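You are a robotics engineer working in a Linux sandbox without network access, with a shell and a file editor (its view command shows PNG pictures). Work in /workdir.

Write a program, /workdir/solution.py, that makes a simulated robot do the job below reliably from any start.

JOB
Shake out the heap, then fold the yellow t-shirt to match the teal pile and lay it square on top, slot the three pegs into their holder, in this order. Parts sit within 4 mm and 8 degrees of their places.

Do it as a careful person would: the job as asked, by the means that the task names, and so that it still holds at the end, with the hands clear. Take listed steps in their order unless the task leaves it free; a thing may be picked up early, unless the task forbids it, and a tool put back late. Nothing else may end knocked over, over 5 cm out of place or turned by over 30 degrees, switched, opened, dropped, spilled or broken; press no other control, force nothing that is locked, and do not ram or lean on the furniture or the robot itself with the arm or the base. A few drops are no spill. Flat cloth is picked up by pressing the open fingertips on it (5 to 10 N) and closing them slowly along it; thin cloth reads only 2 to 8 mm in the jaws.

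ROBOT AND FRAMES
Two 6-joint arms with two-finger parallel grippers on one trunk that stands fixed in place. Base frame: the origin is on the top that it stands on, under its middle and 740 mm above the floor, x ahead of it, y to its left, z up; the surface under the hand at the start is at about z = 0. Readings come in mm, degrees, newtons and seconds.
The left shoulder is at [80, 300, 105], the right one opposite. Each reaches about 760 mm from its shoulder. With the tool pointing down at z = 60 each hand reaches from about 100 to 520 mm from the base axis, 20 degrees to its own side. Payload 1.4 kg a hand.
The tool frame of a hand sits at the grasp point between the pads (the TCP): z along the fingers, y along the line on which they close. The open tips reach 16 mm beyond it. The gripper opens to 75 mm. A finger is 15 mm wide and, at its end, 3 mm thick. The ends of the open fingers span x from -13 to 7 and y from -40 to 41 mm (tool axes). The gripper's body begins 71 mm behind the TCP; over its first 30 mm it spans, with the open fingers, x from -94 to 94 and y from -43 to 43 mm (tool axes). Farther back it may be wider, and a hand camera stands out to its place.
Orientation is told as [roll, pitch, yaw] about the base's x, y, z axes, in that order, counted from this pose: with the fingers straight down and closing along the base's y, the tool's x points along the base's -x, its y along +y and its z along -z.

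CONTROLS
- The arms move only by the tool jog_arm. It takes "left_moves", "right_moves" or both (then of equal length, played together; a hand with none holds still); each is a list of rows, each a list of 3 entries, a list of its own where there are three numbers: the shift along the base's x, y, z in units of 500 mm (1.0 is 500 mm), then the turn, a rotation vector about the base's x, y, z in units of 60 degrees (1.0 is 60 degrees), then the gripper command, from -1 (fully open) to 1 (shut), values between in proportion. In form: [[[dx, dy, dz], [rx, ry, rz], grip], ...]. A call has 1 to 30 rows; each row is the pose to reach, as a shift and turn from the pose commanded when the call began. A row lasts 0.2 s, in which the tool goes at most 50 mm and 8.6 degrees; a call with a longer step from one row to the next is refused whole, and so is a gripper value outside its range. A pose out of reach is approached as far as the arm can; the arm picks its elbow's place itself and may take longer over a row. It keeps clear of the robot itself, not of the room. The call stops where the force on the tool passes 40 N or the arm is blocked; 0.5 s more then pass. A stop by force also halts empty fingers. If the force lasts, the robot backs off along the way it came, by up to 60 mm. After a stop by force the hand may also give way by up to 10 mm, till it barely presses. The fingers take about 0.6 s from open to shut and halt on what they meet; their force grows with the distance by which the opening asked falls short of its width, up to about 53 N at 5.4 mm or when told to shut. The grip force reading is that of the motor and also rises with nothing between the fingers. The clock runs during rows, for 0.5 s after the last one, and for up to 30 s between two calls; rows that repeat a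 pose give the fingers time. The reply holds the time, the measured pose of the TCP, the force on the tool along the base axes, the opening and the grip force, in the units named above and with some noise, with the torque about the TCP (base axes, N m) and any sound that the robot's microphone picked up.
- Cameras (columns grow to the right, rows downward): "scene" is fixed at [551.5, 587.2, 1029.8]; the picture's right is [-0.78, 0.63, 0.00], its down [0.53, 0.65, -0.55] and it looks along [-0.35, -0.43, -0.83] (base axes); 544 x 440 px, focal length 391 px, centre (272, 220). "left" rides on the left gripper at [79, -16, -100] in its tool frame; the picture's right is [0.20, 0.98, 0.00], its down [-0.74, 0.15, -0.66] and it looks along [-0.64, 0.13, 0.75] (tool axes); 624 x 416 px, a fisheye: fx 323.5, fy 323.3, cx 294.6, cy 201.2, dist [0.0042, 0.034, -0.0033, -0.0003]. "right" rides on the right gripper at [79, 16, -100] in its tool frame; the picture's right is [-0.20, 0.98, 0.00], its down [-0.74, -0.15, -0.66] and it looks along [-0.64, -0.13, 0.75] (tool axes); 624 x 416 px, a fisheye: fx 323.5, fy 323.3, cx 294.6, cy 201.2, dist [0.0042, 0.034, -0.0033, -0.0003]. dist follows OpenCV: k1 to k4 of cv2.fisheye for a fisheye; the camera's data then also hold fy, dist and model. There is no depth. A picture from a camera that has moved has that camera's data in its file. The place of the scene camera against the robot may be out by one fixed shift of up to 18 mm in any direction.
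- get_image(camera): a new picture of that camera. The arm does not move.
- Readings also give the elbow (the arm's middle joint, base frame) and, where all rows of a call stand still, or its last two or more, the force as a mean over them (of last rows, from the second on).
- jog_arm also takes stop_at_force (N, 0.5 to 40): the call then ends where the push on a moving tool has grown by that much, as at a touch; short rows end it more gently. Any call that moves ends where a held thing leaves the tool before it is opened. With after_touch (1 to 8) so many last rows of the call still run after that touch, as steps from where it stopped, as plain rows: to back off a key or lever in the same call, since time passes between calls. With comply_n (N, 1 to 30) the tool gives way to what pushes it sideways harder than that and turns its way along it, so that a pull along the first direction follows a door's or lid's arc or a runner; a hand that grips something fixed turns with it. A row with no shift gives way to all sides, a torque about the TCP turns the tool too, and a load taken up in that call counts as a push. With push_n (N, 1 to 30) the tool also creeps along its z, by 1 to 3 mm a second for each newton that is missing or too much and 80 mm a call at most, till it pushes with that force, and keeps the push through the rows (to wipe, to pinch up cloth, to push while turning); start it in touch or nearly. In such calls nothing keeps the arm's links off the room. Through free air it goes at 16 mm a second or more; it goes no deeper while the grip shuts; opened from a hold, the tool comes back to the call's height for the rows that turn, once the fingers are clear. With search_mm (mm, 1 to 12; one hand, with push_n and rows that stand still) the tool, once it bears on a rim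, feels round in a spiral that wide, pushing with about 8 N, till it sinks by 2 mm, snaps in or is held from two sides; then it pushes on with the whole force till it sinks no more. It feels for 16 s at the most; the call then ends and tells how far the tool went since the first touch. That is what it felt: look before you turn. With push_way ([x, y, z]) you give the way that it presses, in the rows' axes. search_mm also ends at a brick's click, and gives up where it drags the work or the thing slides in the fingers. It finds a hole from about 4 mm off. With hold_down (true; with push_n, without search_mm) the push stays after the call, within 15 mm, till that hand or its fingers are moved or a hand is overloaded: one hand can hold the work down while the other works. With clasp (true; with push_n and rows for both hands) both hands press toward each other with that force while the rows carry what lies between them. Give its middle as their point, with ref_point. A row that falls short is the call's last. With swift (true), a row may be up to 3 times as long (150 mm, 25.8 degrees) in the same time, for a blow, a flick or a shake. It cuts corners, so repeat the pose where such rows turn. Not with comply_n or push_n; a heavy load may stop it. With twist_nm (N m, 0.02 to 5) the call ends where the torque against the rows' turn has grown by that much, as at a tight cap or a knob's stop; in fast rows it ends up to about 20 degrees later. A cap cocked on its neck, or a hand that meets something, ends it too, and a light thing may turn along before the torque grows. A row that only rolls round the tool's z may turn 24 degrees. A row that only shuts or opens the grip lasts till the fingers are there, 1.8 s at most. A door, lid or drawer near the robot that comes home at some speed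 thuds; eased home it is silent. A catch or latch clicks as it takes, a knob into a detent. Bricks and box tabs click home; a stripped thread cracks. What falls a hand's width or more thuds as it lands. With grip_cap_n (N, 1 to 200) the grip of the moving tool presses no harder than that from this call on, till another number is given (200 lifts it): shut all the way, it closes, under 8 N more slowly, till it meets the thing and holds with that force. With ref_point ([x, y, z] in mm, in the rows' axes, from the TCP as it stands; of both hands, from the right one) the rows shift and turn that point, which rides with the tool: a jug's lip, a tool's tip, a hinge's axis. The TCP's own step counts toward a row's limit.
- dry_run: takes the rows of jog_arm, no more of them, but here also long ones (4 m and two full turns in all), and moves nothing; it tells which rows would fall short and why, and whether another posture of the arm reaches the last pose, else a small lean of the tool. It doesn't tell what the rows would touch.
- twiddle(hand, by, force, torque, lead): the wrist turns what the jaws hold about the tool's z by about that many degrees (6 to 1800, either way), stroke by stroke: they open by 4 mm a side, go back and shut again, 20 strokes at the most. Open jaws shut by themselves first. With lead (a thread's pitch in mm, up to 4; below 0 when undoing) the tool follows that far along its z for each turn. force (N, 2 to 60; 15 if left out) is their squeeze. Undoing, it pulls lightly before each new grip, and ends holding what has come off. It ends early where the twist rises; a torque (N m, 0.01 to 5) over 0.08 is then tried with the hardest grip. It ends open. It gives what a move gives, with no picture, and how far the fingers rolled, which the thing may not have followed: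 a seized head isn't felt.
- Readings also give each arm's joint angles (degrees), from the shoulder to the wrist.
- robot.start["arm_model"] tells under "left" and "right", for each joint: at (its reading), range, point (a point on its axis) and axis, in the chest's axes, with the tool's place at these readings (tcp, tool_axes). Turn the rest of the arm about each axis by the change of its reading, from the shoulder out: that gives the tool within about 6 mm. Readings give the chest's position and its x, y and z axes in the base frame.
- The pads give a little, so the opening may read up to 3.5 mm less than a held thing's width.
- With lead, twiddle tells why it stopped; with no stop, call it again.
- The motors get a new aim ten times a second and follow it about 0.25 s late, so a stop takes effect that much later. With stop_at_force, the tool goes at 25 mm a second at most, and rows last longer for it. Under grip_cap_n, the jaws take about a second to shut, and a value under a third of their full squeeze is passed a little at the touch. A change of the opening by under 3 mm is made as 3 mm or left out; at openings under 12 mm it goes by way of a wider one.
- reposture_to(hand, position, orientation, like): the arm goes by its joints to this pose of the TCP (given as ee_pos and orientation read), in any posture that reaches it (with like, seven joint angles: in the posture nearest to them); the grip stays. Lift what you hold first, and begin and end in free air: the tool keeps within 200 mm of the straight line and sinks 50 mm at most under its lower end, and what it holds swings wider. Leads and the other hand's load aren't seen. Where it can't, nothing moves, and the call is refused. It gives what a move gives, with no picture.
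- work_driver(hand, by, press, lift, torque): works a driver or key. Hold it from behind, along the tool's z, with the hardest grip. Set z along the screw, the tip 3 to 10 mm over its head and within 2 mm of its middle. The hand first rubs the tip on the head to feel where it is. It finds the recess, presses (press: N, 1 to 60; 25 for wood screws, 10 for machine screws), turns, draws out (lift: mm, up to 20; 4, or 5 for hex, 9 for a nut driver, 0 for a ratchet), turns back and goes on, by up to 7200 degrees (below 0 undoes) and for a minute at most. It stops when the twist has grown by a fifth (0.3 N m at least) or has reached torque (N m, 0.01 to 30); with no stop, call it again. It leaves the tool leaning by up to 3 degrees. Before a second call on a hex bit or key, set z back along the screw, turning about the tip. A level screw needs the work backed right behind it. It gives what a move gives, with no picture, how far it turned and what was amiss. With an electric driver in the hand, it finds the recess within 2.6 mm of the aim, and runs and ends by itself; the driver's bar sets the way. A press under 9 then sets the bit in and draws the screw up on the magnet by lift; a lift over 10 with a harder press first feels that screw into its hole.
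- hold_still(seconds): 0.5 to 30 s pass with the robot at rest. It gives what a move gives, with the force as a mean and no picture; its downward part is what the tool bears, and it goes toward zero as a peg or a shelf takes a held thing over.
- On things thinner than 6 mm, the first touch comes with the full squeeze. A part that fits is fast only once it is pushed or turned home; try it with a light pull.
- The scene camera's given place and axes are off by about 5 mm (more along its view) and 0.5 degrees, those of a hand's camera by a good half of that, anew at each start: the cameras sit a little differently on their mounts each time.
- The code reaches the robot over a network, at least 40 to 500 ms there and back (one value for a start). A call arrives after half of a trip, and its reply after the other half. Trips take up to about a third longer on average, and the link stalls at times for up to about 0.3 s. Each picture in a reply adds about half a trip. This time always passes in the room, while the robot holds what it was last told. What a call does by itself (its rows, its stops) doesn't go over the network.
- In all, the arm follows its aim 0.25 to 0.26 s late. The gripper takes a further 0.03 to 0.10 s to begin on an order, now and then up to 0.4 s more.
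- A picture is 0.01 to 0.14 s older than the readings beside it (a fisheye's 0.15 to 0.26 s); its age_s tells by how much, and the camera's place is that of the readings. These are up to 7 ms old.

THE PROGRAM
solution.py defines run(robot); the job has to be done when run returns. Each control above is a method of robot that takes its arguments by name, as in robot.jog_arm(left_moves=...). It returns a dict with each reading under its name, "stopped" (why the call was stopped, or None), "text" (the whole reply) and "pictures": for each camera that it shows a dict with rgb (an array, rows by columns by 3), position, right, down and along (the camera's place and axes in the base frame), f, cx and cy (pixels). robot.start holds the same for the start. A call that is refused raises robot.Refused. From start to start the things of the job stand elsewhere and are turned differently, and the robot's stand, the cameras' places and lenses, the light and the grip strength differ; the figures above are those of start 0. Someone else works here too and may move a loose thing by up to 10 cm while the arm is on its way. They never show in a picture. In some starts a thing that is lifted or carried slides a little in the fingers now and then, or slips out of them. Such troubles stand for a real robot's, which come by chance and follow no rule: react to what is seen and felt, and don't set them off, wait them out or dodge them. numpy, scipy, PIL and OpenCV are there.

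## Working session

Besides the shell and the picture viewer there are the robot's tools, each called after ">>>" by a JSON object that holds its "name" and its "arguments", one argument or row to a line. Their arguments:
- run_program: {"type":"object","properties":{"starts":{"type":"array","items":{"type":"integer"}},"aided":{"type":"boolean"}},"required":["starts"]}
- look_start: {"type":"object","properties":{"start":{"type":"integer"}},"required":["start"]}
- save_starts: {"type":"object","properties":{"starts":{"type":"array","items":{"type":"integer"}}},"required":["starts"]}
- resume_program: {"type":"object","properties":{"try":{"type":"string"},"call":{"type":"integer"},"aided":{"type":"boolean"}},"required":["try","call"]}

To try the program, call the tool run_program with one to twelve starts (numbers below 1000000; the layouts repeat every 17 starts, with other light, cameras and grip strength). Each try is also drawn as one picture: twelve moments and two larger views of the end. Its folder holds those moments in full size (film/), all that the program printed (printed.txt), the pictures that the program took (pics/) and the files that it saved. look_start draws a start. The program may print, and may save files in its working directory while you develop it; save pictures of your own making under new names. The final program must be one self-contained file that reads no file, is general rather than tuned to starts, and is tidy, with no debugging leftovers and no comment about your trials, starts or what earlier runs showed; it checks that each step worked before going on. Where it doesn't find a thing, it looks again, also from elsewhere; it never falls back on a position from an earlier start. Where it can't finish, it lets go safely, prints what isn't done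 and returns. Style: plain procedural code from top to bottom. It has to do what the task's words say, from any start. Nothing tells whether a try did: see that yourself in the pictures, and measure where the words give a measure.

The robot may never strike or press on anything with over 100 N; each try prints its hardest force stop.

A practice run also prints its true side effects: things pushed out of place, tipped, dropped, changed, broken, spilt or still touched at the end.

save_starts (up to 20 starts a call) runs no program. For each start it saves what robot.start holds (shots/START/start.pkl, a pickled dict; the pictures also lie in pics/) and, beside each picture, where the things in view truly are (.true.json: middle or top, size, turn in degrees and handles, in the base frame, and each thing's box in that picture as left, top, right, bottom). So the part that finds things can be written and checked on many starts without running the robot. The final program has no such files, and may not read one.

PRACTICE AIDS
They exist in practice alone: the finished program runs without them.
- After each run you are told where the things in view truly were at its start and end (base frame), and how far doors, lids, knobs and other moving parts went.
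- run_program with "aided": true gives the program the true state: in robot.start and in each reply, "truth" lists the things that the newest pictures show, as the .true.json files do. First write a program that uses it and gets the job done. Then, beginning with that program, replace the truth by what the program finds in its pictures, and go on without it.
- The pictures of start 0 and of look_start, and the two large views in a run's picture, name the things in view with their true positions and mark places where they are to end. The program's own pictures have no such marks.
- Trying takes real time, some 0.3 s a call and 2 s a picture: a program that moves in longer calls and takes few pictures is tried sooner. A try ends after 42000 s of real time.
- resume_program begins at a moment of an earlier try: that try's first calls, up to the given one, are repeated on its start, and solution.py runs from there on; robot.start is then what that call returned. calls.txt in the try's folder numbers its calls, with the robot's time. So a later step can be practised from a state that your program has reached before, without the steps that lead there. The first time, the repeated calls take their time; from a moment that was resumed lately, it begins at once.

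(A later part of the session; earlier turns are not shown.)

```bash
cd /workdir; cat src/d_shirt.py
```

```text
# ---------------------------------------------------------------- shaking out

FULL_LENGTH = 405  # a shirt that measures less from its hem has its top fallen over
SLEEVES = 242  # how far the spread sleeves end from the shirt's middle


def choose_lane(pile):
    """The shirt is laid out straight ahead, or askew by as much as keeps its sleeve off the things on the right."""
    picture = look_down("right", np.array([440, pile[1] + 90, 0]), 300)
    found = [points for colour in (green, red) for points in patches(picture, colour, (490, -300), (60, 250), 2, (10,))
             if len(points) > 120]
    state["skew"] = np.clip((np.concatenate(found + [[[0, -400]]])[:, 1].max() + 275) / 7.4, 0, 13)
    log('  skew', state['skew'], [f[:, 1].max() for f in found if len(f)])  #dbg


def lane(distance):
    """The point of the shirt's middle line that lies this far from the hem."""
    return np.array([152, 1.5 * state["skew"]]) + distance * heading(state["skew"])


def reach(hand, p):
    return np.linalg.norm(p - BASE[hand])


def see_heap(centre):
    """The heap's footprint as the left hand sees it from above."""
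    for height in (340, 400):
        picture = look_down("left", at(centre, 0), height)
        points = footprint(picture, yellow, centre, 320, 1.5, (1, 6))
        if len(points) < 2000:
            raise Setback("the shirt is not where it was seen")
        centre = box_of(points)[0]
        u, v = project(picture, np.column_stack([points, np.ones(len(points))]))
        if v.min() > 6:
            break
    return points


def side_edge(points, side):
    """How unlike a hem the shirt's left (1) or right (-1) edge is, and the far and the near end of that edge."""
    far = tip_of(points, unit([0.6, side]))
    near = tip_of(nearby(points, far, 350), unit([-1, 0.4 * side]))
    length, edge = np.linalg.norm(near - far), unit(near - far)
    s, t = (points - far) @ edge, (points - far) @ left_of(edge) * side
    bulges = [t[abs(s - share * length) < 4].min() for share in np.linspace(0.1, 0.9, 15)]
    return np.abs(bulges).mean() + abs(length - 290) / 20, far, near


def heap_spots(points, way):
    """Where to pinch the shirt: at the "ends" of its outline that lie farthest apart; at the corners of its "hem",
    the straighter of its side edges after it has hung askew; or at its "cuffs", when it lies in the lane."""
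    ends, inward = sorted(farthest_pair(points), key=lambda p: -p[1]), 0
    if way == "hem":
        ends = min((side_edge(points, side) for side in (1, -1)), key=lambda edge: edge[0])[1:]
        ends = min(ends, ends[::-1], key=lambda both: max(map(reach, HANDS, both)))
        inward = unit(points.mean(0) - np.mean(ends, 0))
    if way == "cuffs":
        ends = [tip_of(points, heading(state["skew"] + SIDE[h] * 75)) for h in HANDS]
    return {h: spot(points, p, unit(other - p) + inward, 27, -AHEAD) for h, p, other in zip(HANDS, ends, ends[::-1])}


def take_heap(points, way):
    """Pinch the shirt with both hands. An end that is out of reach is dragged nearer first."""
    for _ in range(4):
        if np.linalg.norm(np.subtract(*farthest_pair(points))) < 320 or not state["shaken"]:
            points = see_heap(box_of(points)[0])
        spots = heap_spots(points, way)
        far = max(HANDS, key=lambda h: reach(h, spots[h]["seen"]))
        end = spots[far]["seen"]
        if reach(far, end) < 585:
            return take(spots, above=160)
        if way != "ends":
            break
        hand = min(HANDS, key=lambda h: reach(h, end))
        take({hand: spots[far]}, above=160)
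        p, R = pose(hand)
        goal = p[:2] + unit(BASE[far] - end) * (reach(far, end) - 545)
        carry([{hand: (at(q, z), R)} for q, z in ((p, 22), (goal, 22), (goal, 12))])
        let_go({hand: -spots[far]["inward"] * 22})
        points = see_shirt()
    raise Setback("the shirt is out of reach")


def shake_and_lay():
    """Hang the shirt between the hands, pull it taut, shake it and draw it flat onto the table;
    gives how far apart the hands have come."""
    def hands(x, z):
        return {h: (np.array([x, 8 * state["skew"] + SIDE[h] * half, z]), tool(0)) for h in HANDS}

    care = (0.2, 1, 0.2)
    half = max(span() / 2, 125)
    carry([shifted(HANDS, UP * 130), hands(380, 430)], care)
    excess = 0
    while half < 240:
        before, step = span() / 2, min(35 if half < 180 else 25, 249 - half)
        half = before + step
        carry([hands(380, 430)], care)
        excess += max(0, half - span() / 2)
        half = span() / 2
        log('span', span(), 'tension', tension(), 'excess', excess)  #dbg
        if half - before < step * 0.6 or tension() > 7:
            break
    taut, half = 2 * half, half - min(excess, 25) - 3
    jerk = np.array([60, 0, -40])
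    play({h: [(p + jerk * k, R, 0) for k in (0, 1, 0, 1, 0)]
          for h, (p, R) in planned([hands(380, 430)], care)[-1].items()}, swift=True)
    carry([hands(222, 360)], care, rest=1)
    end = 548 if half > 215 else 505
    carry([hands(x, z) for x, z in ((247, 330), (318, 251), (end - 114, 134), (end - 28, 45), (end, 16))], care)
    let_go({h: np.array([6.0, SIDE[h] * 22]) for h in HANDS}, 24)
    return taut


def shake(points, way):
    """Shake the shirt as held in this way. How far the hands come apart tells what they held: the cuffs or
    opposite corners, the corners of one side, or those of the hem.

    Gives the direction from the hem to the collar, if the shirt can have fallen open, and the way to hold it next.
    """
    take_heap(points, way)
    taut, state["shaken"] = shake_and_lay(), True
    expected = AHEAD * (1 if taut > 415 or way == "cuffs" else 0 if taut > 365 else -1)
    log('  SHAKEN', way, round(taut))  #dbg
    return expected, "hem" if taut > (370 if way == "hem" else 440) else "ends"


def hem_corner(points, hem, along, side):
    near = nearby(points, hem + side * 150 + along * 10, 50)
    return corner_of(np.vstack([near, hem + side * 130 + along * 30]), side, -along)


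def find_hem(points, expected):
    """Middle of the hem, direction toward the collar, and how well the outline of the lower body fits there;
    a direction near the expected one counts for more."""
    s, t = np.mgrid[-28:124:4, -188:192:4]
    depth = np.minimum(s, 160 - abs(t))
    weight = np.where(depth > 8, 0.2 + (depth < 36), 0) - 1.0 * (depth < -8)
    weight *= 1 + 3 * np.exp(-np.hypot(s, 160 - abs(t)) / 40)
    centre, found = points.mean(0), []
    for along in map(heading, range(0, 360, 4)):
        fits = cv2.matchTemplate(np.float32(raster(points, centre, 340, 4, along)), np.float32(weight), cv2.TM_CCORR)
        row, column = np.unravel_index(fits.argmax(), fits.shape)
        hem = centre + along * (4 * row + 28 - 340) + left_of(along) * (4 * column + 188 - 340)
        found.append((fits.max() / weight[weight > 0].sum() + 0.05 * (along @ expected > 0.94), hem, along))
    fit, hem, along = max(found, key=lambda f: f[0])
    left, right = [hem_corner(points, hem, along, side * left_of(along)) for side in (1, -1)]
    log('  hem', ((left + right) / 2).round(), angle(along).round(), angle(-left_of(left - right)).round(1), 'fit', round(float(fit), 2), 'width', np.linalg.norm(left - right).round(), 'length', ((points - hem) @ along).max().round())  #dbg
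    return (left + right) / 2, -left_of(unit(left - right)), fit


def middle_line(points, hem, along):
    """Hem, direction and width of a shirt that lies open, by its two sides."""
    s, t = (points - hem) @ along, (points - hem) @ left_of(along)
    levels = np.arange(30, 200, 20)
    sides = np.array([np.percentile(np.append(t[abs(s - level) < 6], 0), [0.5, 99.5]) for level in levels])
    slope, aside = np.polyfit(levels, sides.mean(1), 1)
    return hem + left_of(along) * aside, unit(along + left_of(along) * slope), np.percentile(np.ptp(sides, axis=1), 30)


def lies_flat(points, hem, along, width):
    """Whether the shirt shows its full length and width, and both sleeves."""
    s, t = (points - hem) @ along, (points - hem) @ left_of(along)
    filled = 4 * ((abs(t) < 120) & (s > 200) & (s < 380)).sum() / (240 * 180)
    sleeves = np.array([t[s > 265].max(initial=0), -t[s > 265].min(initial=0)])
    log('  flat?', 'filled', filled.round(2), 'sleeves', sleeves.round())  #dbg
    return 426 < s.max() < 470 and filled > 0.97 and width > 298 and sleeves.min() > 168 and sleeves.sum() > 372


def front_is_up(hem, along, length):
    """The front collar shows at the top of a shirt whose front is up, or on the flap that has fallen over
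    the back of one that does not lie at full length."""
    centre, full = hem + along * (length - 85), length > FULL_LENGTH
    picture = look_down("left", at(centre, 0), 260)
    score = neckline(picture, "left", centre, (50 if full else 65, 50), along if full else -along, 8)[0]
    log('  neckline', round(float(score), 2), 'full', full)  #dbg
    return (score > 1.1) == full


def take_hem(points, hem, along, yaw, camera, slants=(0, 0)):
    """Pinch the hem at its corners, with the pair of hands facing `yaw`."""
    side = left_of(along) * np.sign(along @ heading(yaw))
    take({h: edge_spot(points, hem_corner(points, hem, along, SIDE[h] * side), -along, SIDE[h] * side,
                       23 - slant / 2, 25, slant, camera) for h, slant in zip(HANDS, slants)})


def hoist(goal, yaw):
    """Stations that lift the shirt from the table to hang over a goal."""
    return [pair(midpoint() + (goal - midpoint()) * share, z, facing() + (yaw - facing()) * turned)
            for share, turned, z in ((0.03, 0, 120), (0.2, 0.2, 260), (0.5, 0.6, 390), (1, 1, 425))]


def lay_in_lane(points, hem, along, yaw):
    """Hang the shirt by its hem and draw it flat onto the table, hem toward the robot."""
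    skew = state["skew"]
    take_hem(points, hem, along, yaw, None if abs(yaw) < 45 else -AHEAD)
    carry(hoist(lane(435), skew), rest=2)
    path = ((435, 370), (352, 300), (228, 195), (112, 90), (46, 32), (21, 10))
    carry([pair(lane(s), z, skew) for s, z in path], step=40)
    let_go({h: -26 * heading(skew - SIDE[h] * 11) for h in HANDS})


def lay_crosswise(points, hem, along, yaw):
    """Lay the shirt with its hem along the middle, where either hand reaches either corner."""
    take_hem(points, hem, along, yaw, heading(yaw + 90), (0, 20))
    path = ((380, 130, 410, 35), (360, 220, 340, 60), (325, 200, 230, 80), (310, 110, 90, 90), (310, 45, 12, 90))
    carry(hoist(np.array([380, 60]), 10) + [pair((x, y), z, turned) for x, y, z, turned in path])
    let_go({h: np.array([-5 * SIDE[h], -26]) for h in HANDS})


def hem_yaws(hem, along):
    """The ways in which the pair of hands can face to take the hem's corners."""
    corners = [hem + side * 135 * left_of(along) for side in (1, -1)]
    return [yaw for yaw, taken in ((angle(along), corners), (angle(-along), corners[::-1]))
            if abs(yaw) < 112 and all(135 < reach(h, p) < 590 for h, p in zip(HANDS, taken))]


def lay(points, hem, along, front_up):
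    """Lay the open shirt by its hem, in the lane with its back up or as a step toward that.

    Gives the direction from the hem to the collar, the way to hold it for a shake, and whether its front is up.
    """
    yaws = hem_yaws(hem, along)
    right_way = [yaw for yaw in yaws if (along @ heading(yaw) < 0) == front_up]
    if right_way or abs(yaws[0]) > 45:
        lay_in_lane(points, hem, along, (right_way + yaws)[0])
        return heading(state["skew"]), "cuffs", not right_way
    lay_crosswise(points, hem, along, yaws[0])
    return left_of(AHEAD), "ends", True


def shake_out():
    """Shake the shirt and lay it by its hem until it lies flat in the lane with its back up."""
    expected, way, front_up, rounds, failures = np.zeros(2), "ends", None, 0, 0
    while failures < 3:
        points = see_shirt()
        try:
            hem, along, fit = find_hem(points, expected)
            is_open = fit > 0.95 and along @ expected > 0.9
            hem, along, width = middle_line(points, hem, along)
            length = ((points - hem) @ along).max()
            log('  line', hem.round(), angle(along).round(1), 'width', width.round(), 'length', length.round())  #dbg
            if is_open and (length > FULL_LENGTH or front_up is None):
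                front_up = front_is_up(hem, along, length)
            laid = way == "cuffs" and not front_up
            rounds += laid
            if laid and is_open and np.linalg.norm(hem - lane(0)) < 80 and along @ expected > 0.975:
                if lies_flat(points, hem, along, width) or length > FULL_LENGTH and (rounds > 2 or time_left() < 90):
                    return hem, along
            if time_left() < 0:
                break
            if is_open and not laid and hem_yaws(hem, along):
                log('  WAY lay')  #dbg
                expected, way, front_up = lay(points, hem, along, front_up)
            else:
                log('  WAY', way)  #dbg
                (expected, way), front_up = shake(points, way), None
            failures = 0
        except TROUBLE as trouble:
            print("Trying again, as", trouble)
            log('SETBACK', repr(trouble))  #dbg
            put_down()
            expected, way, front_up, failures = expected * (not failures), "ends", None, failures + 1
    raise Setback("the shirt does not come to lie flat")


# ---------------------------------------------------------------- folding

def mirrored(hand, line, out, z):
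    """Where the cloth in a hand comes to lie when it is folded about the line through a point."""
    p = pose(hand)[0][:2]
    return at(p - 2 * out * ((p - line) @ out), z)


def fold_side(points, hem, along, hand, widths):
    """Fold the side and sleeve that lie toward this hand onto the shirt's back, `widths` from its middle
    at the chest and at the hem. The other hand takes the hem's corner first and leans out of the way."""
    out, other, s = SIDE[hand] * left_of(along), OTHER[hand], (points - hem) @ along
    cuff = tip_of(points[(s > 265) & (s < 385)], out)
    park()
    take({other: edge_spot(points, hem_corner(points, hem, along, out), out, -along, 30, 22, 0, -AHEAD)})
    carry([{other: (pose(other)[0] + UP * 8, follow(other, np.eye(3), out * 35))}])
    take({hand: spot(points, cuff, -out, 22, -AHEAD)}, 10)
    slack = max(0, SLEEVES - (cuff - hem) @ out) / 8  # a bunched sleeve stretches as it is folded over
    log('  cuff', ((cuff - hem) @ along).round(), ((cuff - hem) @ out).round())  #dbg
    goals = {hand: mirrored(hand, hem + out * (widths[0] - slack), out, 17),
             other: mirrored(other, hem + out * widths[1], out, 15)}
    fold(goals, out, 0.75, 40, 22)


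def edges(points, hem, along, hand):
    """How far the side toward this hand lies from the shirt's middle, at the chest and at the hem."""
    s, t = (points - hem) @ along, SIDE[hand] * (points - hem) @ left_of(along)
    found = np.array([np.percentile(np.append(t[abs(s - level) < 35], 0), 99.5) for level in (325, 45)])
    log('  edges', hand, [round(np.percentile(np.append(t[abs(s - level) < 15], 0), 99.5)) for level in (20, 60, 130, 200, 270, 330, 385)])  #dbg
    return found


def fold_sides(hem, along, width):
    """Fold the shirt to a strip of this width that tapers toward the hem, so that the shoulders will cover that."""
    points = see_shirt()
    hem, along, _ = middle_line(points, *find_hem(points, along)[:2])
    widths = np.array([width, width - 6]) / 2
    for hand, roll in zip(HANDS, ((13, 12), (2, -1))):
        fold_side(points, hem, along, hand, widths + roll)
        points = sharpened(see_shirt(14))
        if abs(edges(points, hem, along, hand) - widths).max() > 32:
            raise Setback("a side of the shirt did not fold over as it should")
    edges(points, hem, along, 'left')  #dbg
    return points, along


def fold_in_half(points, along):
    """Lay the shoulders on the hem; gives the footprint of the folded shirt and its picture."""
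    left, s = left_of(along), points @ along
    corners = {h: corner_of(points[s > s.max() - 90], SIDE[h] * left, along) for h in HANDS}
    take({h: edge_spot(points, corners[h], SIDE[h] * left, along, 14, 30, 35, -AHEAD) for h in HANDS}, 12, 12, least=2)
    line = along * (np.mean(list(corners.values()), 0) @ along + np.percentile(s, 1) - 38) / 2
    sides = np.percentile(points[s < s.min() + 100] @ left, [1, 99])
    aside = 0.8 * (sides.mean() - midpoint() @ left)
    log('  half', 'aside', aside.round(), 'span', span().round(), 'length', np.ptp(s).round(), 'line', (line @ along - s.min()).round())  #dbg
    fold({h: mirrored(h, line, along, 24) + at(left * aside, 0) for h in HANDS}, along, 0.38, 20, 28)
    return see_folded(yellow, box_of(see_shirt(30))[0], 14)


# ---------------------------------------------------------------- the pile

PILE_TOP = 50
LET_GO_AT = PILE_TOP + 17
LONGEST, SHORTEST = 782, 166  # how far from their axes the arms reach with the shirt hanging from them


def see_pile():
    """Find the teal pile's footprint; gives its middle, axis, length and width."""
    for radius in (200, 300):
        park((300, -400), radius)
        points = footprint(look("scene"), teal, (300, -400), 330, 2, (12, PILE_TOP))
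        if len(points) > 6000:
            state["pile"] = see_folded(teal, box_of(points)[0], PILE_TOP - 12)[0]
            log('  pile hand', *[np.round(v, 2) for v in box_of(state['pile'])])  #dbg
            return box_of(state["pile"])
    raise Setback("the teal pile is not in sight")


def within_reach(places):
    """The nearest places for both hands, as far apart as before, that the arms can take."""
    x, y = (places["right"] - at(BASE["right"], 0))[:2]
    shift = np.array([max(0, np.sqrt(max(0, SHORTEST ** 2 - y ** 2)) - x), 0, 0])
    x, y, z = places["left"] + shift - at(BASE["left"], 105)
    longest = 20 + np.sqrt((LONGEST - 20) ** 2 - z ** 2)
    shift[1] = max(0, -y - np.sqrt(longest ** 2 - x ** 2))
    return {h: p + shift for h, p in places.items()}


def side_spot(points, along, hand):
    """On the folded shirt's side, a little way from its fold; deeper where a sleeve peeks out."""
    out, s = SIDE[hand] * left_of(along), points @ along
    corner = corner_of(points[s > s.max() - 80], out, along)
    place = corner - along * 62
    peeking = np.percentile(points[abs(s - place @ along) < 10] @ out, 99) - corner @ out
    log('  peeking', hand, peeking.round())  #dbg
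    return spot(points, place + out * peeking, -out, 34 + np.clip(peeking - 6, 0, 20), -AHEAD)


def take_packet(points, along):
    """Pinch the folded shirt's sides and lift it a little. A hand that holds only its upper half takes it anew."""
    spots = {h: side_spot(points, along, h) for h in HANDS}
    for attempt in range(3):
        for hand in spots:
            take({hand: spots[hand]}, 26, 15, least=4.3)
        carry([shifted(HANDS, UP * 45)], step=20, rest=1)
        spots = {h: dict(state["grip"][h], depth=state["grip"][h]["depth"] + 7)
                 for h in HANDS if reading(h, "grip_width") < 4.35}
        log('  TRIAL', [reading(h, 'grip_width') for h in HANDS])  #dbg
        if not spots or attempt == 2:
            return
        carry([{h: (at(pose(h)[0], 10), pose(h)[1]) for h in HANDS}], step=20)
        let_go({h: -s["inward"] * 30 for h, s in spots.items()})


def stack(points, along):
    """Lift the folded shirt near its fold and draw it onto the pile, collar first.

    The left hand holds it from the side, so that it reaches the pile, and rolls with it.
    """
    middle, along, length, _ = box_of(points, along)
    left, end = left_of(along), points[(points - middle) @ along > length / 2 - 80]
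    centre, axis = see_pile()[:2]
    take_packet(points, along)
    starts = {h: pose(h)[0][:2] for h in HANDS}
    ahead = (midpoint() - middle) @ along
    aside = (midpoint() - np.mean([corner_of(end, side * left, along) for side in (1, -1)], 0)) @ left - 2
    ends = {h: centre + axis * (ahead + farther) + left_of(axis) * (aside + SIDE[h] * (span() / 2 + 2))
            for h, farther in zip(HANDS, (12, 1))}
    hang = length / 2 + ahead - 10
    log('  stack', {h: (starts[h].round(), ends[h].round(), reading(h, 'grip_width')) for h in HANDS}, 'span', span().round(), 'hang', round(hang), 'aside', aside.round())  #dbg

    def station(share, shift, z, roll=30, lean=75):
        """A share of the way to the pile, with the held end tipped up by so many degrees."""
        places = within_reach({h: at(starts[h] + (ends[h] - starts[h]) * share + shift, z + 4 * (h == "left") * share)
                               for h in HANDS})
        swing = turn(UP, share * (angle(axis) - angle(along)))
        leans = {"left": -left * lean, "right": state["grip"]["right"]["inward"] * 25}
        return {h: (places[h], follow(h, swing @ turn(at(left, 0), -min(roll, most)), leans[h]))
                for h, most in zip(HANDS, (30, 25))}

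    high, behind = PILE_TOP + hang + 25, left_of(axis) * 10 - axis * hang
    carry([station(share, -along * hang * back, z, lean=lean) for share, back, z, lean in
           ((0, 0.26, hang * 0.6, 45), (0, 0.43, hang + 15, 50), (0.1, 0.26, high, 55))], step=30)
    carry([station(0.7, -axis * 60, high), station(1, behind * 0.82, high)], step=30, rest=2)
    look('scene')  #dbg
    path = ((0.81, 0.865, 30), (0.51, 0.58, 30), (0.22, 0.23, 30), (0.05, 0.045, 18), (0, 0, 0))
    carry([station(1, behind * back, LET_GO_AT + (hang - 17) * z, roll) for back, z, roll in path],
          floor=PILE_TOP - 25, step=26)
    let_go({"left": -unit(pose("left")[1][:2, 2]) * 36}, 18)
    if np.linalg.norm(pose("right")[0][:2] - ends["right"]) > 8:
        carry([{"right": (at(ends["right"], LET_GO_AT), pose("right")[1])}], step=15)
    let_go({"right": -state["grip"]["right"]["inward"] * 36}, 18)
    fly({"left": (np.array([330, 150, 150]), tool(0, (12, 0)))}, 150)


def fold_fault(points, picture, z):
    """How far a folded shirt is from the size and square shape of the pile, with its collar in the middle on top;
    up to 1 passes as neat. Loose cloth looks a little larger than the pressed pile."""
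    middle, axis, length, width = box_of(points)
    larger = np.subtract((length, width), box_of(state["pile"])[2:])
    shown, collar = neckline(picture, "right", middle - axis * (length / 2 - 65), (35, 50), -axis, z)
    log('  FOLD', middle.round(), angle(axis).round(1), length.round(), width.round(), 'larger', larger.round(), 'out', outline_of(points, middle, axis)[1].round(), 'fill', (4 * len(points) / length / width).round(2), 'collar', round(float(shown), 2), ((collar - middle) @ left_of(axis)).round())  #dbg
    return max(*abs(larger - 9) / 20, *outline_of(points, middle, axis)[1] / 15,
               (0.9 - 4 * len(points) / length / width) / 0.06,
               abs((collar - middle) @ left_of(axis)) / 25, 1.4 * (shown < 0.7))


def stack_fault():
    """Likewise for the shirt on the pile, whose edges it is to follow."""
    centre, axis = box_of(state["pile"])[:2]
    points, picture = see_folded(deep_yellow, centre, PILE_TOP + 8)
    edges = outline_of(points, centre, axis)[0]
    beyond = edges - outline_of(state["pile"], centre, axis)[0]
    uncovered = [outline_of(part, centre, axis)[0] - edges
                 for part in patches(picture, teal, centre, 170, 2, (PILE_TOP - 12,)) if len(part) > 500]
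    log('  STACK', 'beyond', beyond.round(), 'turn', (angle(box_of(points, axis)[1]) - angle(axis)).round(), 'teal', np.round(uncovered))  #dbg
    return max(fold_fault(points, picture, PILE_TOP + 12), *abs(beyond - 5) / 19, *np.ravel(uncovered) / 20,
               abs(angle(box_of(points, axis)[1]) - angle(axis)) / 8)


def undo():
    """Pinch the upper layers in the middle of the shirt, wherever it lies, and let it fall open."""
    park((300, -200), 330)
    scene = look("scene")
    points = footprint(scene, yellow, (350, -100), (300, 720), 2, (10,))
    if len(points) < 2000:
        raise Setback("the yellow shirt is not in sight")
    floor = PILE_TOP * (np.linalg.norm(points.mean(0) - state["pile"].mean(0)) < 170)
    points = footprint(scene, yellow, (350, -100), (300, 720), 2, (floor + 10,))
    centre = min(points, key=lambda p: np.linalg.norm(p - points.mean(0)))
    hand = min(HANDS, key=lambda h: reach(h, centre))
    take({hand: spot(None, centre, SIDE[hand] * left_of(AHEAD), 22, -AHEAD, floor + 10)}, 20, 0, 170)
    draw_out(hand)
```

```bash
cd /workdir; for d in runs/035_start*; do echo "== $d"; awk '/^REDO/{exit} {print}' $d/log.txt | grep -E "FAULT|FOLD|STACK|edges|SHAKEN|WAY|flat\?|SETBACK" | cut -c1-160 | tr '\n' '|' | sed 's/|  WAY / >/g; s/|  SHAKEN [a-z]*//g' | tr '|' '\n'; done; cat src/job35.py
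```

```text
== runs/035_start46
  WAY ends 482 >lay
  flat? filled 1.0 sleeves [221. 247.]
  edges left [74, 74, 71, 82, 82, 83, 82]
  edges right [88, 88, 88, 86, 80, 83, 82]
  edges left [64, 67, 67, 79, 80, 81, 78]
  FOLD [219.  32.] 7.9 214.0 188.0 larger [-6.  6.] out [3. 5. 9. 1.] fill 0.88 collar 1.11 17.0
  STACK beyond [-5. -4. -4.  2.] turn 2.0 teal []
  FOLD [ 276. -326.] 5.0 218.0 177.0 larger [-0. -2.] out [ 3.  2. 11.  2.] fill 0.9 collar 1.61 34.0
  FAULT 1.36
== runs/035_start47
  WAY ends 491 >lay
  flat? filled 1.0 sleeves [218. 216.]
  edges left [90, 93, 96, 98, 98, 95, 95]
  edges right [80, 81, 80, 72, 70, 69, 71]
  edges left [86, 89, 93, 94, 94, 95, 94]
  FOLD [226.   4.] 3.0 223.0 175.0 larger [ 3. -5.] out [ 3.  2. 11.  1.] fill 0.91 collar 1.15 1.0
  STACK beyond [ 14.   2. -11.  -2.] turn 1.0 teal []
  FOLD [ 284. -495.] 0.9 229.0 182.0 larger [9. 2.] out [ 2.  1. 10.  3.] fill 0.9 collar 3.09 -3.0
  FAULT 0.83
== runs/035_start50
  WAY ends 492 >lay
  flat? filled 1.0 sleeves [226. 214.]
  edges left [89, 90, 89, 89, 86, 85, 82]
  edges right [84, 85, 88, 81, 77, 76, 69]
  edges left [84, 86, 88, 89, 89, 92, 89]
  FOLD [211.  -5.] -0.0 224.0 182.0 larger [4. 0.] out [ 0.  0. 13.  4.] fill 0.91 collar 1.39 -1.0
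  STACK beyond [10.  7. -8.  1.] turn 0.0 teal []
  FOLD [ 274. -441.] 8.7 221.0 193.0 larger [ 6. 15.] out [3. 4. 9. 8.] fill 0.88 collar 1.84 4.0
  FAULT 0.66
== runs/035_start51
  WAY ends 487 >lay >lay
  flat? filled 1.0 sleeves [193. 237.]
  edges left [78, 75, 81, 88, 87, 87, 83]
  edges right [79, 79, 78, 79, 76, 75, 75]
  edges left [78, 76, 83, 88, 92, 94, 88]
  FOLD [193.  17.] 11.0 221.0 190.0 larger [ 3. 11.] out [ 5.  3. 10.  1.] fill 0.88 collar 0.88 9.0
  STACK beyond [-4. -6.  1. 12.] turn 0.0 teal []
  FOLD [ 276. -374.] 2.8 220.0 190.0 larger [-0. 11.] out [3. 2. 8. 5.] fill 0.88 collar 1.29 15.0
  FAULT 0.6
== runs/035_start54
  WAY ends 489 >lay >lay
  flat? filled 0.99 sleeves [191. 169.] >cuffs 482 >lay >lay >cuffs 402 >lay >lay
  flat? filled 1.0 sleeves [192. 253.]
  edges left [83, 88, 86, 88, 86, 83, 80]
  edges right [59, 63, 65, 67, 74, 81, 66]
  edges left [79, 84, 84, 88, 86, 81, 72]
  FOLD [161. -34.] 1.0 215.0 178.0 larger [1. 4.] out [ 3.  2. 16.  1.] fill 0.86 collar 0.92 -15.0
  STACK beyond [ 3.  7. 19.  9.] turn 0.0 teal []
  FOLD [ 266. -504.] 0.0 236.0 194.0 larger [22. 20.] out [8. 2. 2. 2.] fill 0.87 collar 0.81 -3.0
  FAULT 0.74
== runs/035_start57
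  WAY ends 492 >lay >lay
  flat? filled 1.0 sleeves [195. 240.]
  edges left [83, 88, 89, 92, 88, 86, 80]
  edges right [79, 81, 80, 78, 78, 85, 82]
  edges left [78, 83, 88, 92, 90, 90, 80]
  FOLD [218.  -2.] -2.5 226.0 184.0 larger [10.  6.] out [ 1.  3. 11.  1.] fill 0.91 collar 1.12 -15.0
  STACK beyond [-3.  7.  1. -7.] turn 2.0 teal []
  FOLD [ 290. -468.] -0.0 216.0 182.0 larger [-0.  3.] out [0. 4. 9. 2.] fill 0.91 collar 1.63 -9.0
  FAULT 0.63
== runs/035_start58
  WAY ends
SETBACK Setback('the cloth slipped from the fingers') >ends 467 >hem 376 >hem 351 >ends 490 >hem 378 >hem 265 >ends 489 >hem 393
== runs/035_start59
  WAY ends 484 >lay >lay >lay >lay
  flat? filled 1.0 sleeves [197. 234.]
  edges left [87, 93, 93, 92, 88, 83, 74]
  edges right [72, 74, 70, 73, 78, 85, 86]
  edges left [84, 89, 89, 89, 86, 81, 71]
  FOLD [210.   5.] 6.3 216.0 176.0 larger [-7. -7.] out [3. 2. 5. 1.] fill 0.93 collar 1.11 9.0
  STACK beyond [-23.  -2.  17.   1.] turn -0.0 teal [[  21.   -7. -214.   -7.]]
  FOLD [ 253. -481.] 5.7 219.0 183.0 larger [-2.  2.] out [ 2.  1. 11.  5.] fill 0.9 collar 1.71 13.0
  FAULT 1.45
== runs/035_start60
  WAY ends 415 >ends 487 >lay >lay
  flat? filled 1.0 sleeves [182. 208.]
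  edges left [82, 86, 84, 86, 84, 89, 89]
  edges right [78, 78, 78, 75, 72, 70, 62]
  edges left [78, 85, 87, 93, 98, 105, 106]
  FOLD [202.  -2.] -0.0 230.0 198.0 larger [16. 22.] out [2. 4. 4. 4.] fill 0.9 collar 1.13 -21.0
  STACK beyond [11. -8.  3. 16.] turn 1.0 teal []
  FOLD [ 281. -462.] -2.7 226.0 203.0 larger [10. 26.] out [ 2. 15.  4.  8.] fill 0.84 collar 1.25 -11.0
  FAULT 0.99
== runs/035_start61
  WAY ends 487 >lay >lay
  flat? filled 1.0 sleeves [191. 237.]
  edges left [79, 86, 89, 85, 89, 87, 83]
  edges right [89, 92, 91, 86, 85, 85, 87]
  edges left [73, 80, 84, 85, 87, 86, 80]
  FOLD [210.  -3.] 1.8 222.0 186.0 larger [2. 4.] out [ 3.  1. 14.  3.] fill 0.9 collar 0.78 8.0
  STACK beyond [-1.  9.  1.  1.] turn 4.0 teal []
  FOLD [ 284. -480.] 4.4 219.0 193.0 larger [ 1. 15.] out [2. 4. 8. 3.] fill 0.91 collar 1.4 7.0
  FAULT 0.55
== runs/035_start62
  WAY ends 488 >lay >lay
  flat? filled 1.0 sleeves [241. 208.]
  edges left [93, 95, 95, 94, 92, 91, 89]
  edges right [78, 83, 90, 83, 79, 77, 72]
  edges left [90, 93, 94, 96, 99, 102, 102]
  FOLD [190. -11.] -1.2 227.0 196.0 larger [ 9. 16.] out [1. 3. 9. 2.] fill 0.92 collar 2.39 -9.0
  STACK beyond [10.  4. -7. 13.] turn -1.0 teal []
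  FOLD [ 274. -460.] 8.9 223.0 200.0 larger [ 4. 21.] out [2. 4. 8. 2.] fill 0.91 collar 3.33 -6.0
  FAULT 0.64
== runs/035_start65
  WAY ends 492 >lay >lay
  flat? filled 1.0 sleeves [221. 192.]
  edges left [94, 95, 96, 91, 90, 87, 82]
  edges right [82, 81, 83, 83, 82, 85, 82]
  edges left [84, 87, 90, 88, 88, 86, 78]
  FOLD [186.  -7.] 1.5 223.0 186.0 larger [5. 8.] out [3. 3. 8. 2.] fill 0.9 collar 1.32 6.0
  STACK beyond [-4.  5.  7.  3.] turn 3.0 teal []
  FOLD [ 257. -368.] 6.3 229.0 196.0 larger [11. 15.] out [ 2.  2. 13.  9.] fill 0.87 collar 1.73 36.0
  FAULT 1.44
def job():
    global PATIENCE
    centre, _, _, width = see_pile()
    choose_lane(centre)
    PATIENCE = 330
    try: fold_and_stack(width - 14)
    except TROUBLE as e: log('FAILED', repr(e)); print('FAILED', e); put_down()
    park(state['pile'].mean(0), 200); look('scene')
    if V['dopegs']:
        V['pegs'] = 1
        try: slot_pegs(); log('PEGS DONE'); print('pegs done')
        except TROUBLE as e: log('PEGS FAILED', repr(e)); print('pegs FAILED', e)
        V['pegs'] = 0
    log('REDO')
    undo(); choose_lane(centre)
    PATIENCE = state['readings']['time_s'] + 400
    hem, along = shake_out(); log('FLAT AGAIN'); print('flat again')
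    if time.time() - state['t0'] < 8400: 
        points, along = fold_sides(hem, along, width - 14)
        points, picture = fold_in_half(points, along); fold_fault(points, picture, 18)
        if time.time() - state['t0'] < 9800: stack(points, along); log('  FAULT', round(stack_fault(), 2))
    park(); look('scene')
class Late(Exception): pass
_see = see_shirt
def see_shirt(*a):
    p = _see(*a)
    if time.time() - state['t0'] > 10500 and not a: raise Late()
    return p
def run(robot):
    begin(robot); V.update(trace=0, pegs=0, dopegs=int(robot.start['pictures']['scene']['position'][0] * 10) % 3 == 0); log(V)
    try: job()
    except (*TROUBLE, Late) as e: log('STOPPED', repr(e)); print('STOPPED', repr(e)); park(); look('scene')
    finally: dump()
```

```bash
cd /workdir; cat /tmp/v2.py; cat dev/stk2.py; cat dev/seq.py; cat dev/sh2.py; ls runs/035_start46 | head -80
```

```text
import sys; sys.path.insert(0,'/workdir/dev')
from sh2 import *
ims=[]
for d in sys.argv[2:]:
    L=load(d); r=[]
    fl=[e for e in L if 'fold_sides.see_shirt' in e[0]][:1]
    for t,c,rr,p in fl: r.append(label(tv(p,(380,10),(250,270),2,6),'%s #%d'%(d.split('start')[-1],rr['n'])))
    for t,c,rr,p in [e for e in L if 'stack_fault' in e[0]][:1]:
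        P=ns['footprint'](p,ns['deep_yellow'],(280,-450),250,2,(58,))
        r.append(tv(p,P.mean(0),(150,130),1.2,58))
    ims.append(np.hstack(r))
cv2.imwrite(sys.argv[1],tile([ims[i:i+3] for i in range(0,len(ims),3)]),[1,88])
# stk2.py out runs... : stack with pile outline (blue) and yellow mask outline (magenta)
import sys; sys.path.insert(0,'/workdir/dev')
from sh2 import *
ims=[]
for d in sys.argv[2:]:
    L=load(d); Pp=None
    for t,c,r,p in L:
        if t.endswith('stack.see_pile') and c=='right': Pp=p
        if 'stack_fault' in t:
            ctr0=np.array(Pp['position'][:2]); P=ns['footprint'](Pp,ns['teal'],(280,-430),330,2,(38,)); ctr,u=ns['box_of'](P)[:2]; v=ns['left_of'](u); st=.75; n=199.5*st
            im=tv(p,ctr,(n,n),st,58)
            px=lambda P:np.int32(np.round(200-(np.array(P)[...,:2]-ctr)/st))[...,::-1].copy()
            Y=ns['footprint'](p,ns['deep_yellow'],ctr,200,2,(58,))
            for Q,col in ((P,(255,0,0)),(Y,(255,0,255))):
                m=np.uint8(ns['raster'](Q,ctr,200,2)); G=ns['grid'](ctr,200,2)
                for k in cv2.findContours(m,cv2.RETR_EXTERNAL,cv2.CHAIN_APPROX_NONE)[0]: cv2.polylines(im,[px(G[k[:,0,1],k[:,0,0]])],True,col,1)
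            ims.append(label(im,'%s #%d'%(d.split('start')[-1],r['n'])))
cv2.imwrite(sys.argv[1],tile([ims[i:i+4] for i in range(0,len(ims),4)]))
# seq.py out runs... : scene views of the shake-outs after undo with truth corners and chosen pinches
import sys; sys.path.insert(0,'/workdir/dev')
from sh2 import *
rows=[]; st=2.4; c=np.array([350,20.]); half=(260,330)
for d in sys.argv[2:]:
    L=load(d); T=open(d+'/log.txt').read(); row=[]
    k=[i for i,e in enumerate(L) if e[0].endswith('undo')][0]
    E=[e for e in L[k:] if e[1]=='scene' and re.search(r'shake_out.see_shirt',e[0])]+[L[-1]]
    for j,(t,cm,r,p) in enumerate(E):
        im=tv(p,c,half,st,5); px=lambda P:tuple(int(v) for v in ((np.array(half)-(np.array(P[:2])-c))/st)[::-1])
        y=[k for k in r['truth'] or [] if 'yellow' in k['name']]
        if y:
            for i,q in enumerate(y[0]['own_corners']): cv2.circle(im,px(q),3,(0,0,255) if i<2 else (255,0,0),-1)
        seg=T.split('TRUTH #%d '%r['n'])[-1]; seg=seg.split('TRUTH #%d '%E[j+1][2]['n'])[0] if j+1<len(E) else ''
        for h,x,yy in re.findall(r'refine (\w+) \[ *(-?\d+)\. +(-?\d+)\.',seg): cv2.circle(im,px((float(x),float(yy))),6,(0,160,0),2)
        f=re.search(r'fit ([\d.]+) width (\d+)',seg); w=re.search(r'WAY (\w+)|(lay_in_lane|lay_crosswise)',seg); sp=re.findall(r'span (\d+)',seg)
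        row.append(label(im,'%s #%d %s %s %s %s'%(d.split('start')[-1],r['n'],f[1]+'/'+f[2] if f else '',(w[1] or w[2][4:]) if w else '',sp[-1] if sp else '','SLIP' if 'SETBACK' in seg else '')))
    rows.append(row)
rows=[r[i:i+7] for r in rows for i in range(0,len(r),7)]
cv2.imwrite(sys.argv[1],tile(rows))
# sh2.py out pattern-of-tags runs...   top views (scene + survey) per run, one row per run
import sys,pickle,cv2,numpy as np,re,os
ns={}; exec(open('/workdir/src/a_arm.py').read()+open('/workdir/src/b_see.py').read()+open('/workdir/src/e_pegs.py').read(),ns)
def load(d):
    return [(t,c,r,dict(p,rgb=cv2.imdecode(p['rgb'],1))) for t,c,r,p in pickle.load(open(d+'/log.pkl','rb'))]
def tv(p,c=(350,20),half=(250,280),step=2.2,z=5):
    v=ns['top_view'](p,ns['grid'](np.array(c,float),half,step),z)[::-1,::-1]
    return np.ascontiguousarray(np.clip(v,0,255).astype(np.uint8)[:,:,::-1])
def label(im,s): cv2.putText(im,s,(2,11),0,.38,(0,0,0),3); cv2.putText(im,s,(2,11),0,.38,(255,255,255),1); return im
def tile(rows):
    w=max(sum(i.shape[1] for i in r) for r in rows if r)
    out=[]
    for r in rows:
        if not r: continue
        h=max(i.shape[0] for i in r); x=np.hstack([np.pad(i,((0,h-i.shape[0]),(0,0),(0,0))) for i in r]); out.append(np.pad(x,((0,0),(0,w-x.shape[1]),(0,0))))
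    return np.vstack(out)
if __name__=='__main__':
    out,pat=sys.argv[1:3]; step=float(os.environ.get('STEP',2.2)); a,b=map(int,os.environ.get('SL','0,99').split(',')); per=int(os.environ.get('PER',1))
    c=eval(os.environ.get('C','350,20')); half=eval(os.environ.get('H','250,280')); z=float(os.environ.get('Z',5))
    rows=[]
    for d in sys.argv[3:]:
        rows.append([label(tv(p,c,half,step,z),'%s #%d %s'%(d.split('start')[-1],r['n'],t[:14])) for t,cm,r,p in [e for e in load(d) if re.search(pat,e[0]+'_'+e[1])][a:b]])
    rows=[sum(rows[i:i+per],[]) for i in range(0,len(rows),per)]
    cv2.imwrite(out,tile(rows),[1,88])
calls.txt
film
film.png
log.pkl
log.txt
pics
printed.txt
solution.py
v002_see_pile_scene.jpg
v005_see_pile.see_folded.look_down_right.jpg
v008_choose_lane.look_down_right.jpg
v010_fold_and_stack.shake_out.see_shirt_scene.jpg
v013_fold_and_stack.shake_out.shake_left.jpg
v015_fold_and_stack.shake_out.shake_left.jpg
v021_fold_and_stack.shake_out.shake_scene.jpg
v024_fold_and_stack.shake_out.shake_left.jpg
v026_fold_and_stack.shake_out.shake_left.jpg
v027_fold_and_stack.shake_out.shake_right.jpg
v040_fold_and_stack.shake_out.see_shirt_scene.jpg
v043_fold_and_stack.shake_out.front_is_up_left.jpg
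v045_fold_and_stack.shake_out.lay_left.jpg
v046_fold_and_stack.shake_out.lay_right.jpg
v048_fold_and_stack.shake_out.lay_left.jpg
v049_fold_and_stack.shake_out.lay_right.jpg
v056_fold_and_stack.shake_out.see_shirt_scene.jpg
v059_fold_and_stack.shake_out.front_is_up_left.jpg
v061_fold_and_stack.calibrate_scene.jpg
v064_fold_and_stack.calibrate.look_down_left.jpg
v067_fold_and_stack.calibrate.look_down_left.jpg
v070_fold_and_stack.calibrate.look_down_left.jpg
v073_fold_and_stack.calibrate.look_down_left.jpg
v076_fold_and_stack.calibrate.look_down_left.jpg
v079_fold_and_stack.calibrate.look_down_left.jpg
v083_fold_and_stack.calibrate.look_down_right.jpg
v086_fold_and_stack.calibrate.look_down_right.jpg
v089_fold_and_stack.calibrate.look_down_right.jpg
v092_fold_and_stack.calibrate.look_down_right.jpg
v095_fold_and_stack.calibrate.look_down_right.jpg
v098_fold_and_stack.calibrate.look_down_right.jpg
v101_fold_and_stack.fold_sides.see_shirt_scene.jpg
v105_fold_and_stack.fold_sides.fold_side_right.jpg
v110_fold_and_stack.fold_sides.fold_side_left.jpg
v116_fold_and_stack.fold_sides.see_shirt_scene.jpg
v119_fold_and_stack.fold_sides.sharpened_right.jpg
v122_fold_and_stack.fold_sides.fold_side_left.jpg
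v127_fold_and_stack.fold_sides.fold_side_right.jpg
v133_fold_and_stack.fold_sides.see_shirt_scene.jpg
v136_fold_and_stack.fold_sides.sharpened_right.jpg
v138_fold_and_stack.fold_in_half.take_left.jpg
v139_fold_and_stack.fold_in_half.take_right.jpg
v145_fold_and_stack.fold_in_half.see_shirt_scene.jpg
v148_fold_and_stack.fold_in_half.see_folded_right.jpg
v150_fold_and_stack.stack.see_pile_scene.jpg
v153_fold_and_stack.stack.see_pile_right.jpg
v155_fold_and_stack.stack.take_packet_left.jpg
v159_fold_and_stack.stack.take_packet_right.jpg
v165_fold_and_stack.stack_scene.jpg
v172_fold_and_stack.stack_fault.see_folded_right.jpg
v175_job_scene.jpg
v177_slot_pegs.find_holder_scene.jpg
v179_slot_pegs.survey_pegs_right.jpg
v181_slot_pegs.pick_peg_right.jpg
v192_slot_pegs.insert_peg.rest_on_rail_right.jpg
v196_slot_pegs.insert_peg.rest_on_rail_right.jpg
v206_slot_pegs.survey_pegs_right.jpg
v208_slot_pegs.pick_peg_right.jpg
v219_slot_pegs.insert_peg.rest_on_rail_right.jpg
v223_slot_pegs.insert_peg.rest_on_rail_right.jpg
v232_slot_pegs.survey_pegs_right.jpg
v234_slot_pegs.pick_peg_right.jpg
v244_slot_pegs.insert_peg.rest_on_rail_right.jpg
v248_slot_pegs.insert_peg.rest_on_rail_right.jpg
v258_slot_pegs.survey_pegs_right.jpg
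v260_undo_scene.jpg
v271_choose_lane.look_down_right.jpg
v273_shake_out.see_shirt.see_shirt_scene.jpg
v275_shake_out.shake.take_heap_left.jpg
v276_shake_out.shake.take_heap_right.jpg
v281_shake_out.shake.take_heap_left.jpg
v292_shake_out.see_shirt.see_shirt_scene.jpg
```

```bash
cd /workdir; python dev/stk2.py /tmp/a.png runs/035_start{46,47,50,51,54,57,59,60,61,62,65}; python dev/seq.py /tmp/b.png runs/035_start{47,50,51,54,57}; python -c "
import cv2
for f in 'ab': print(cv2.imread('/tmp/%s.png'%f).shape)"
```

```text
(1200, 1600, 3)
(2616, 1932, 3)
```

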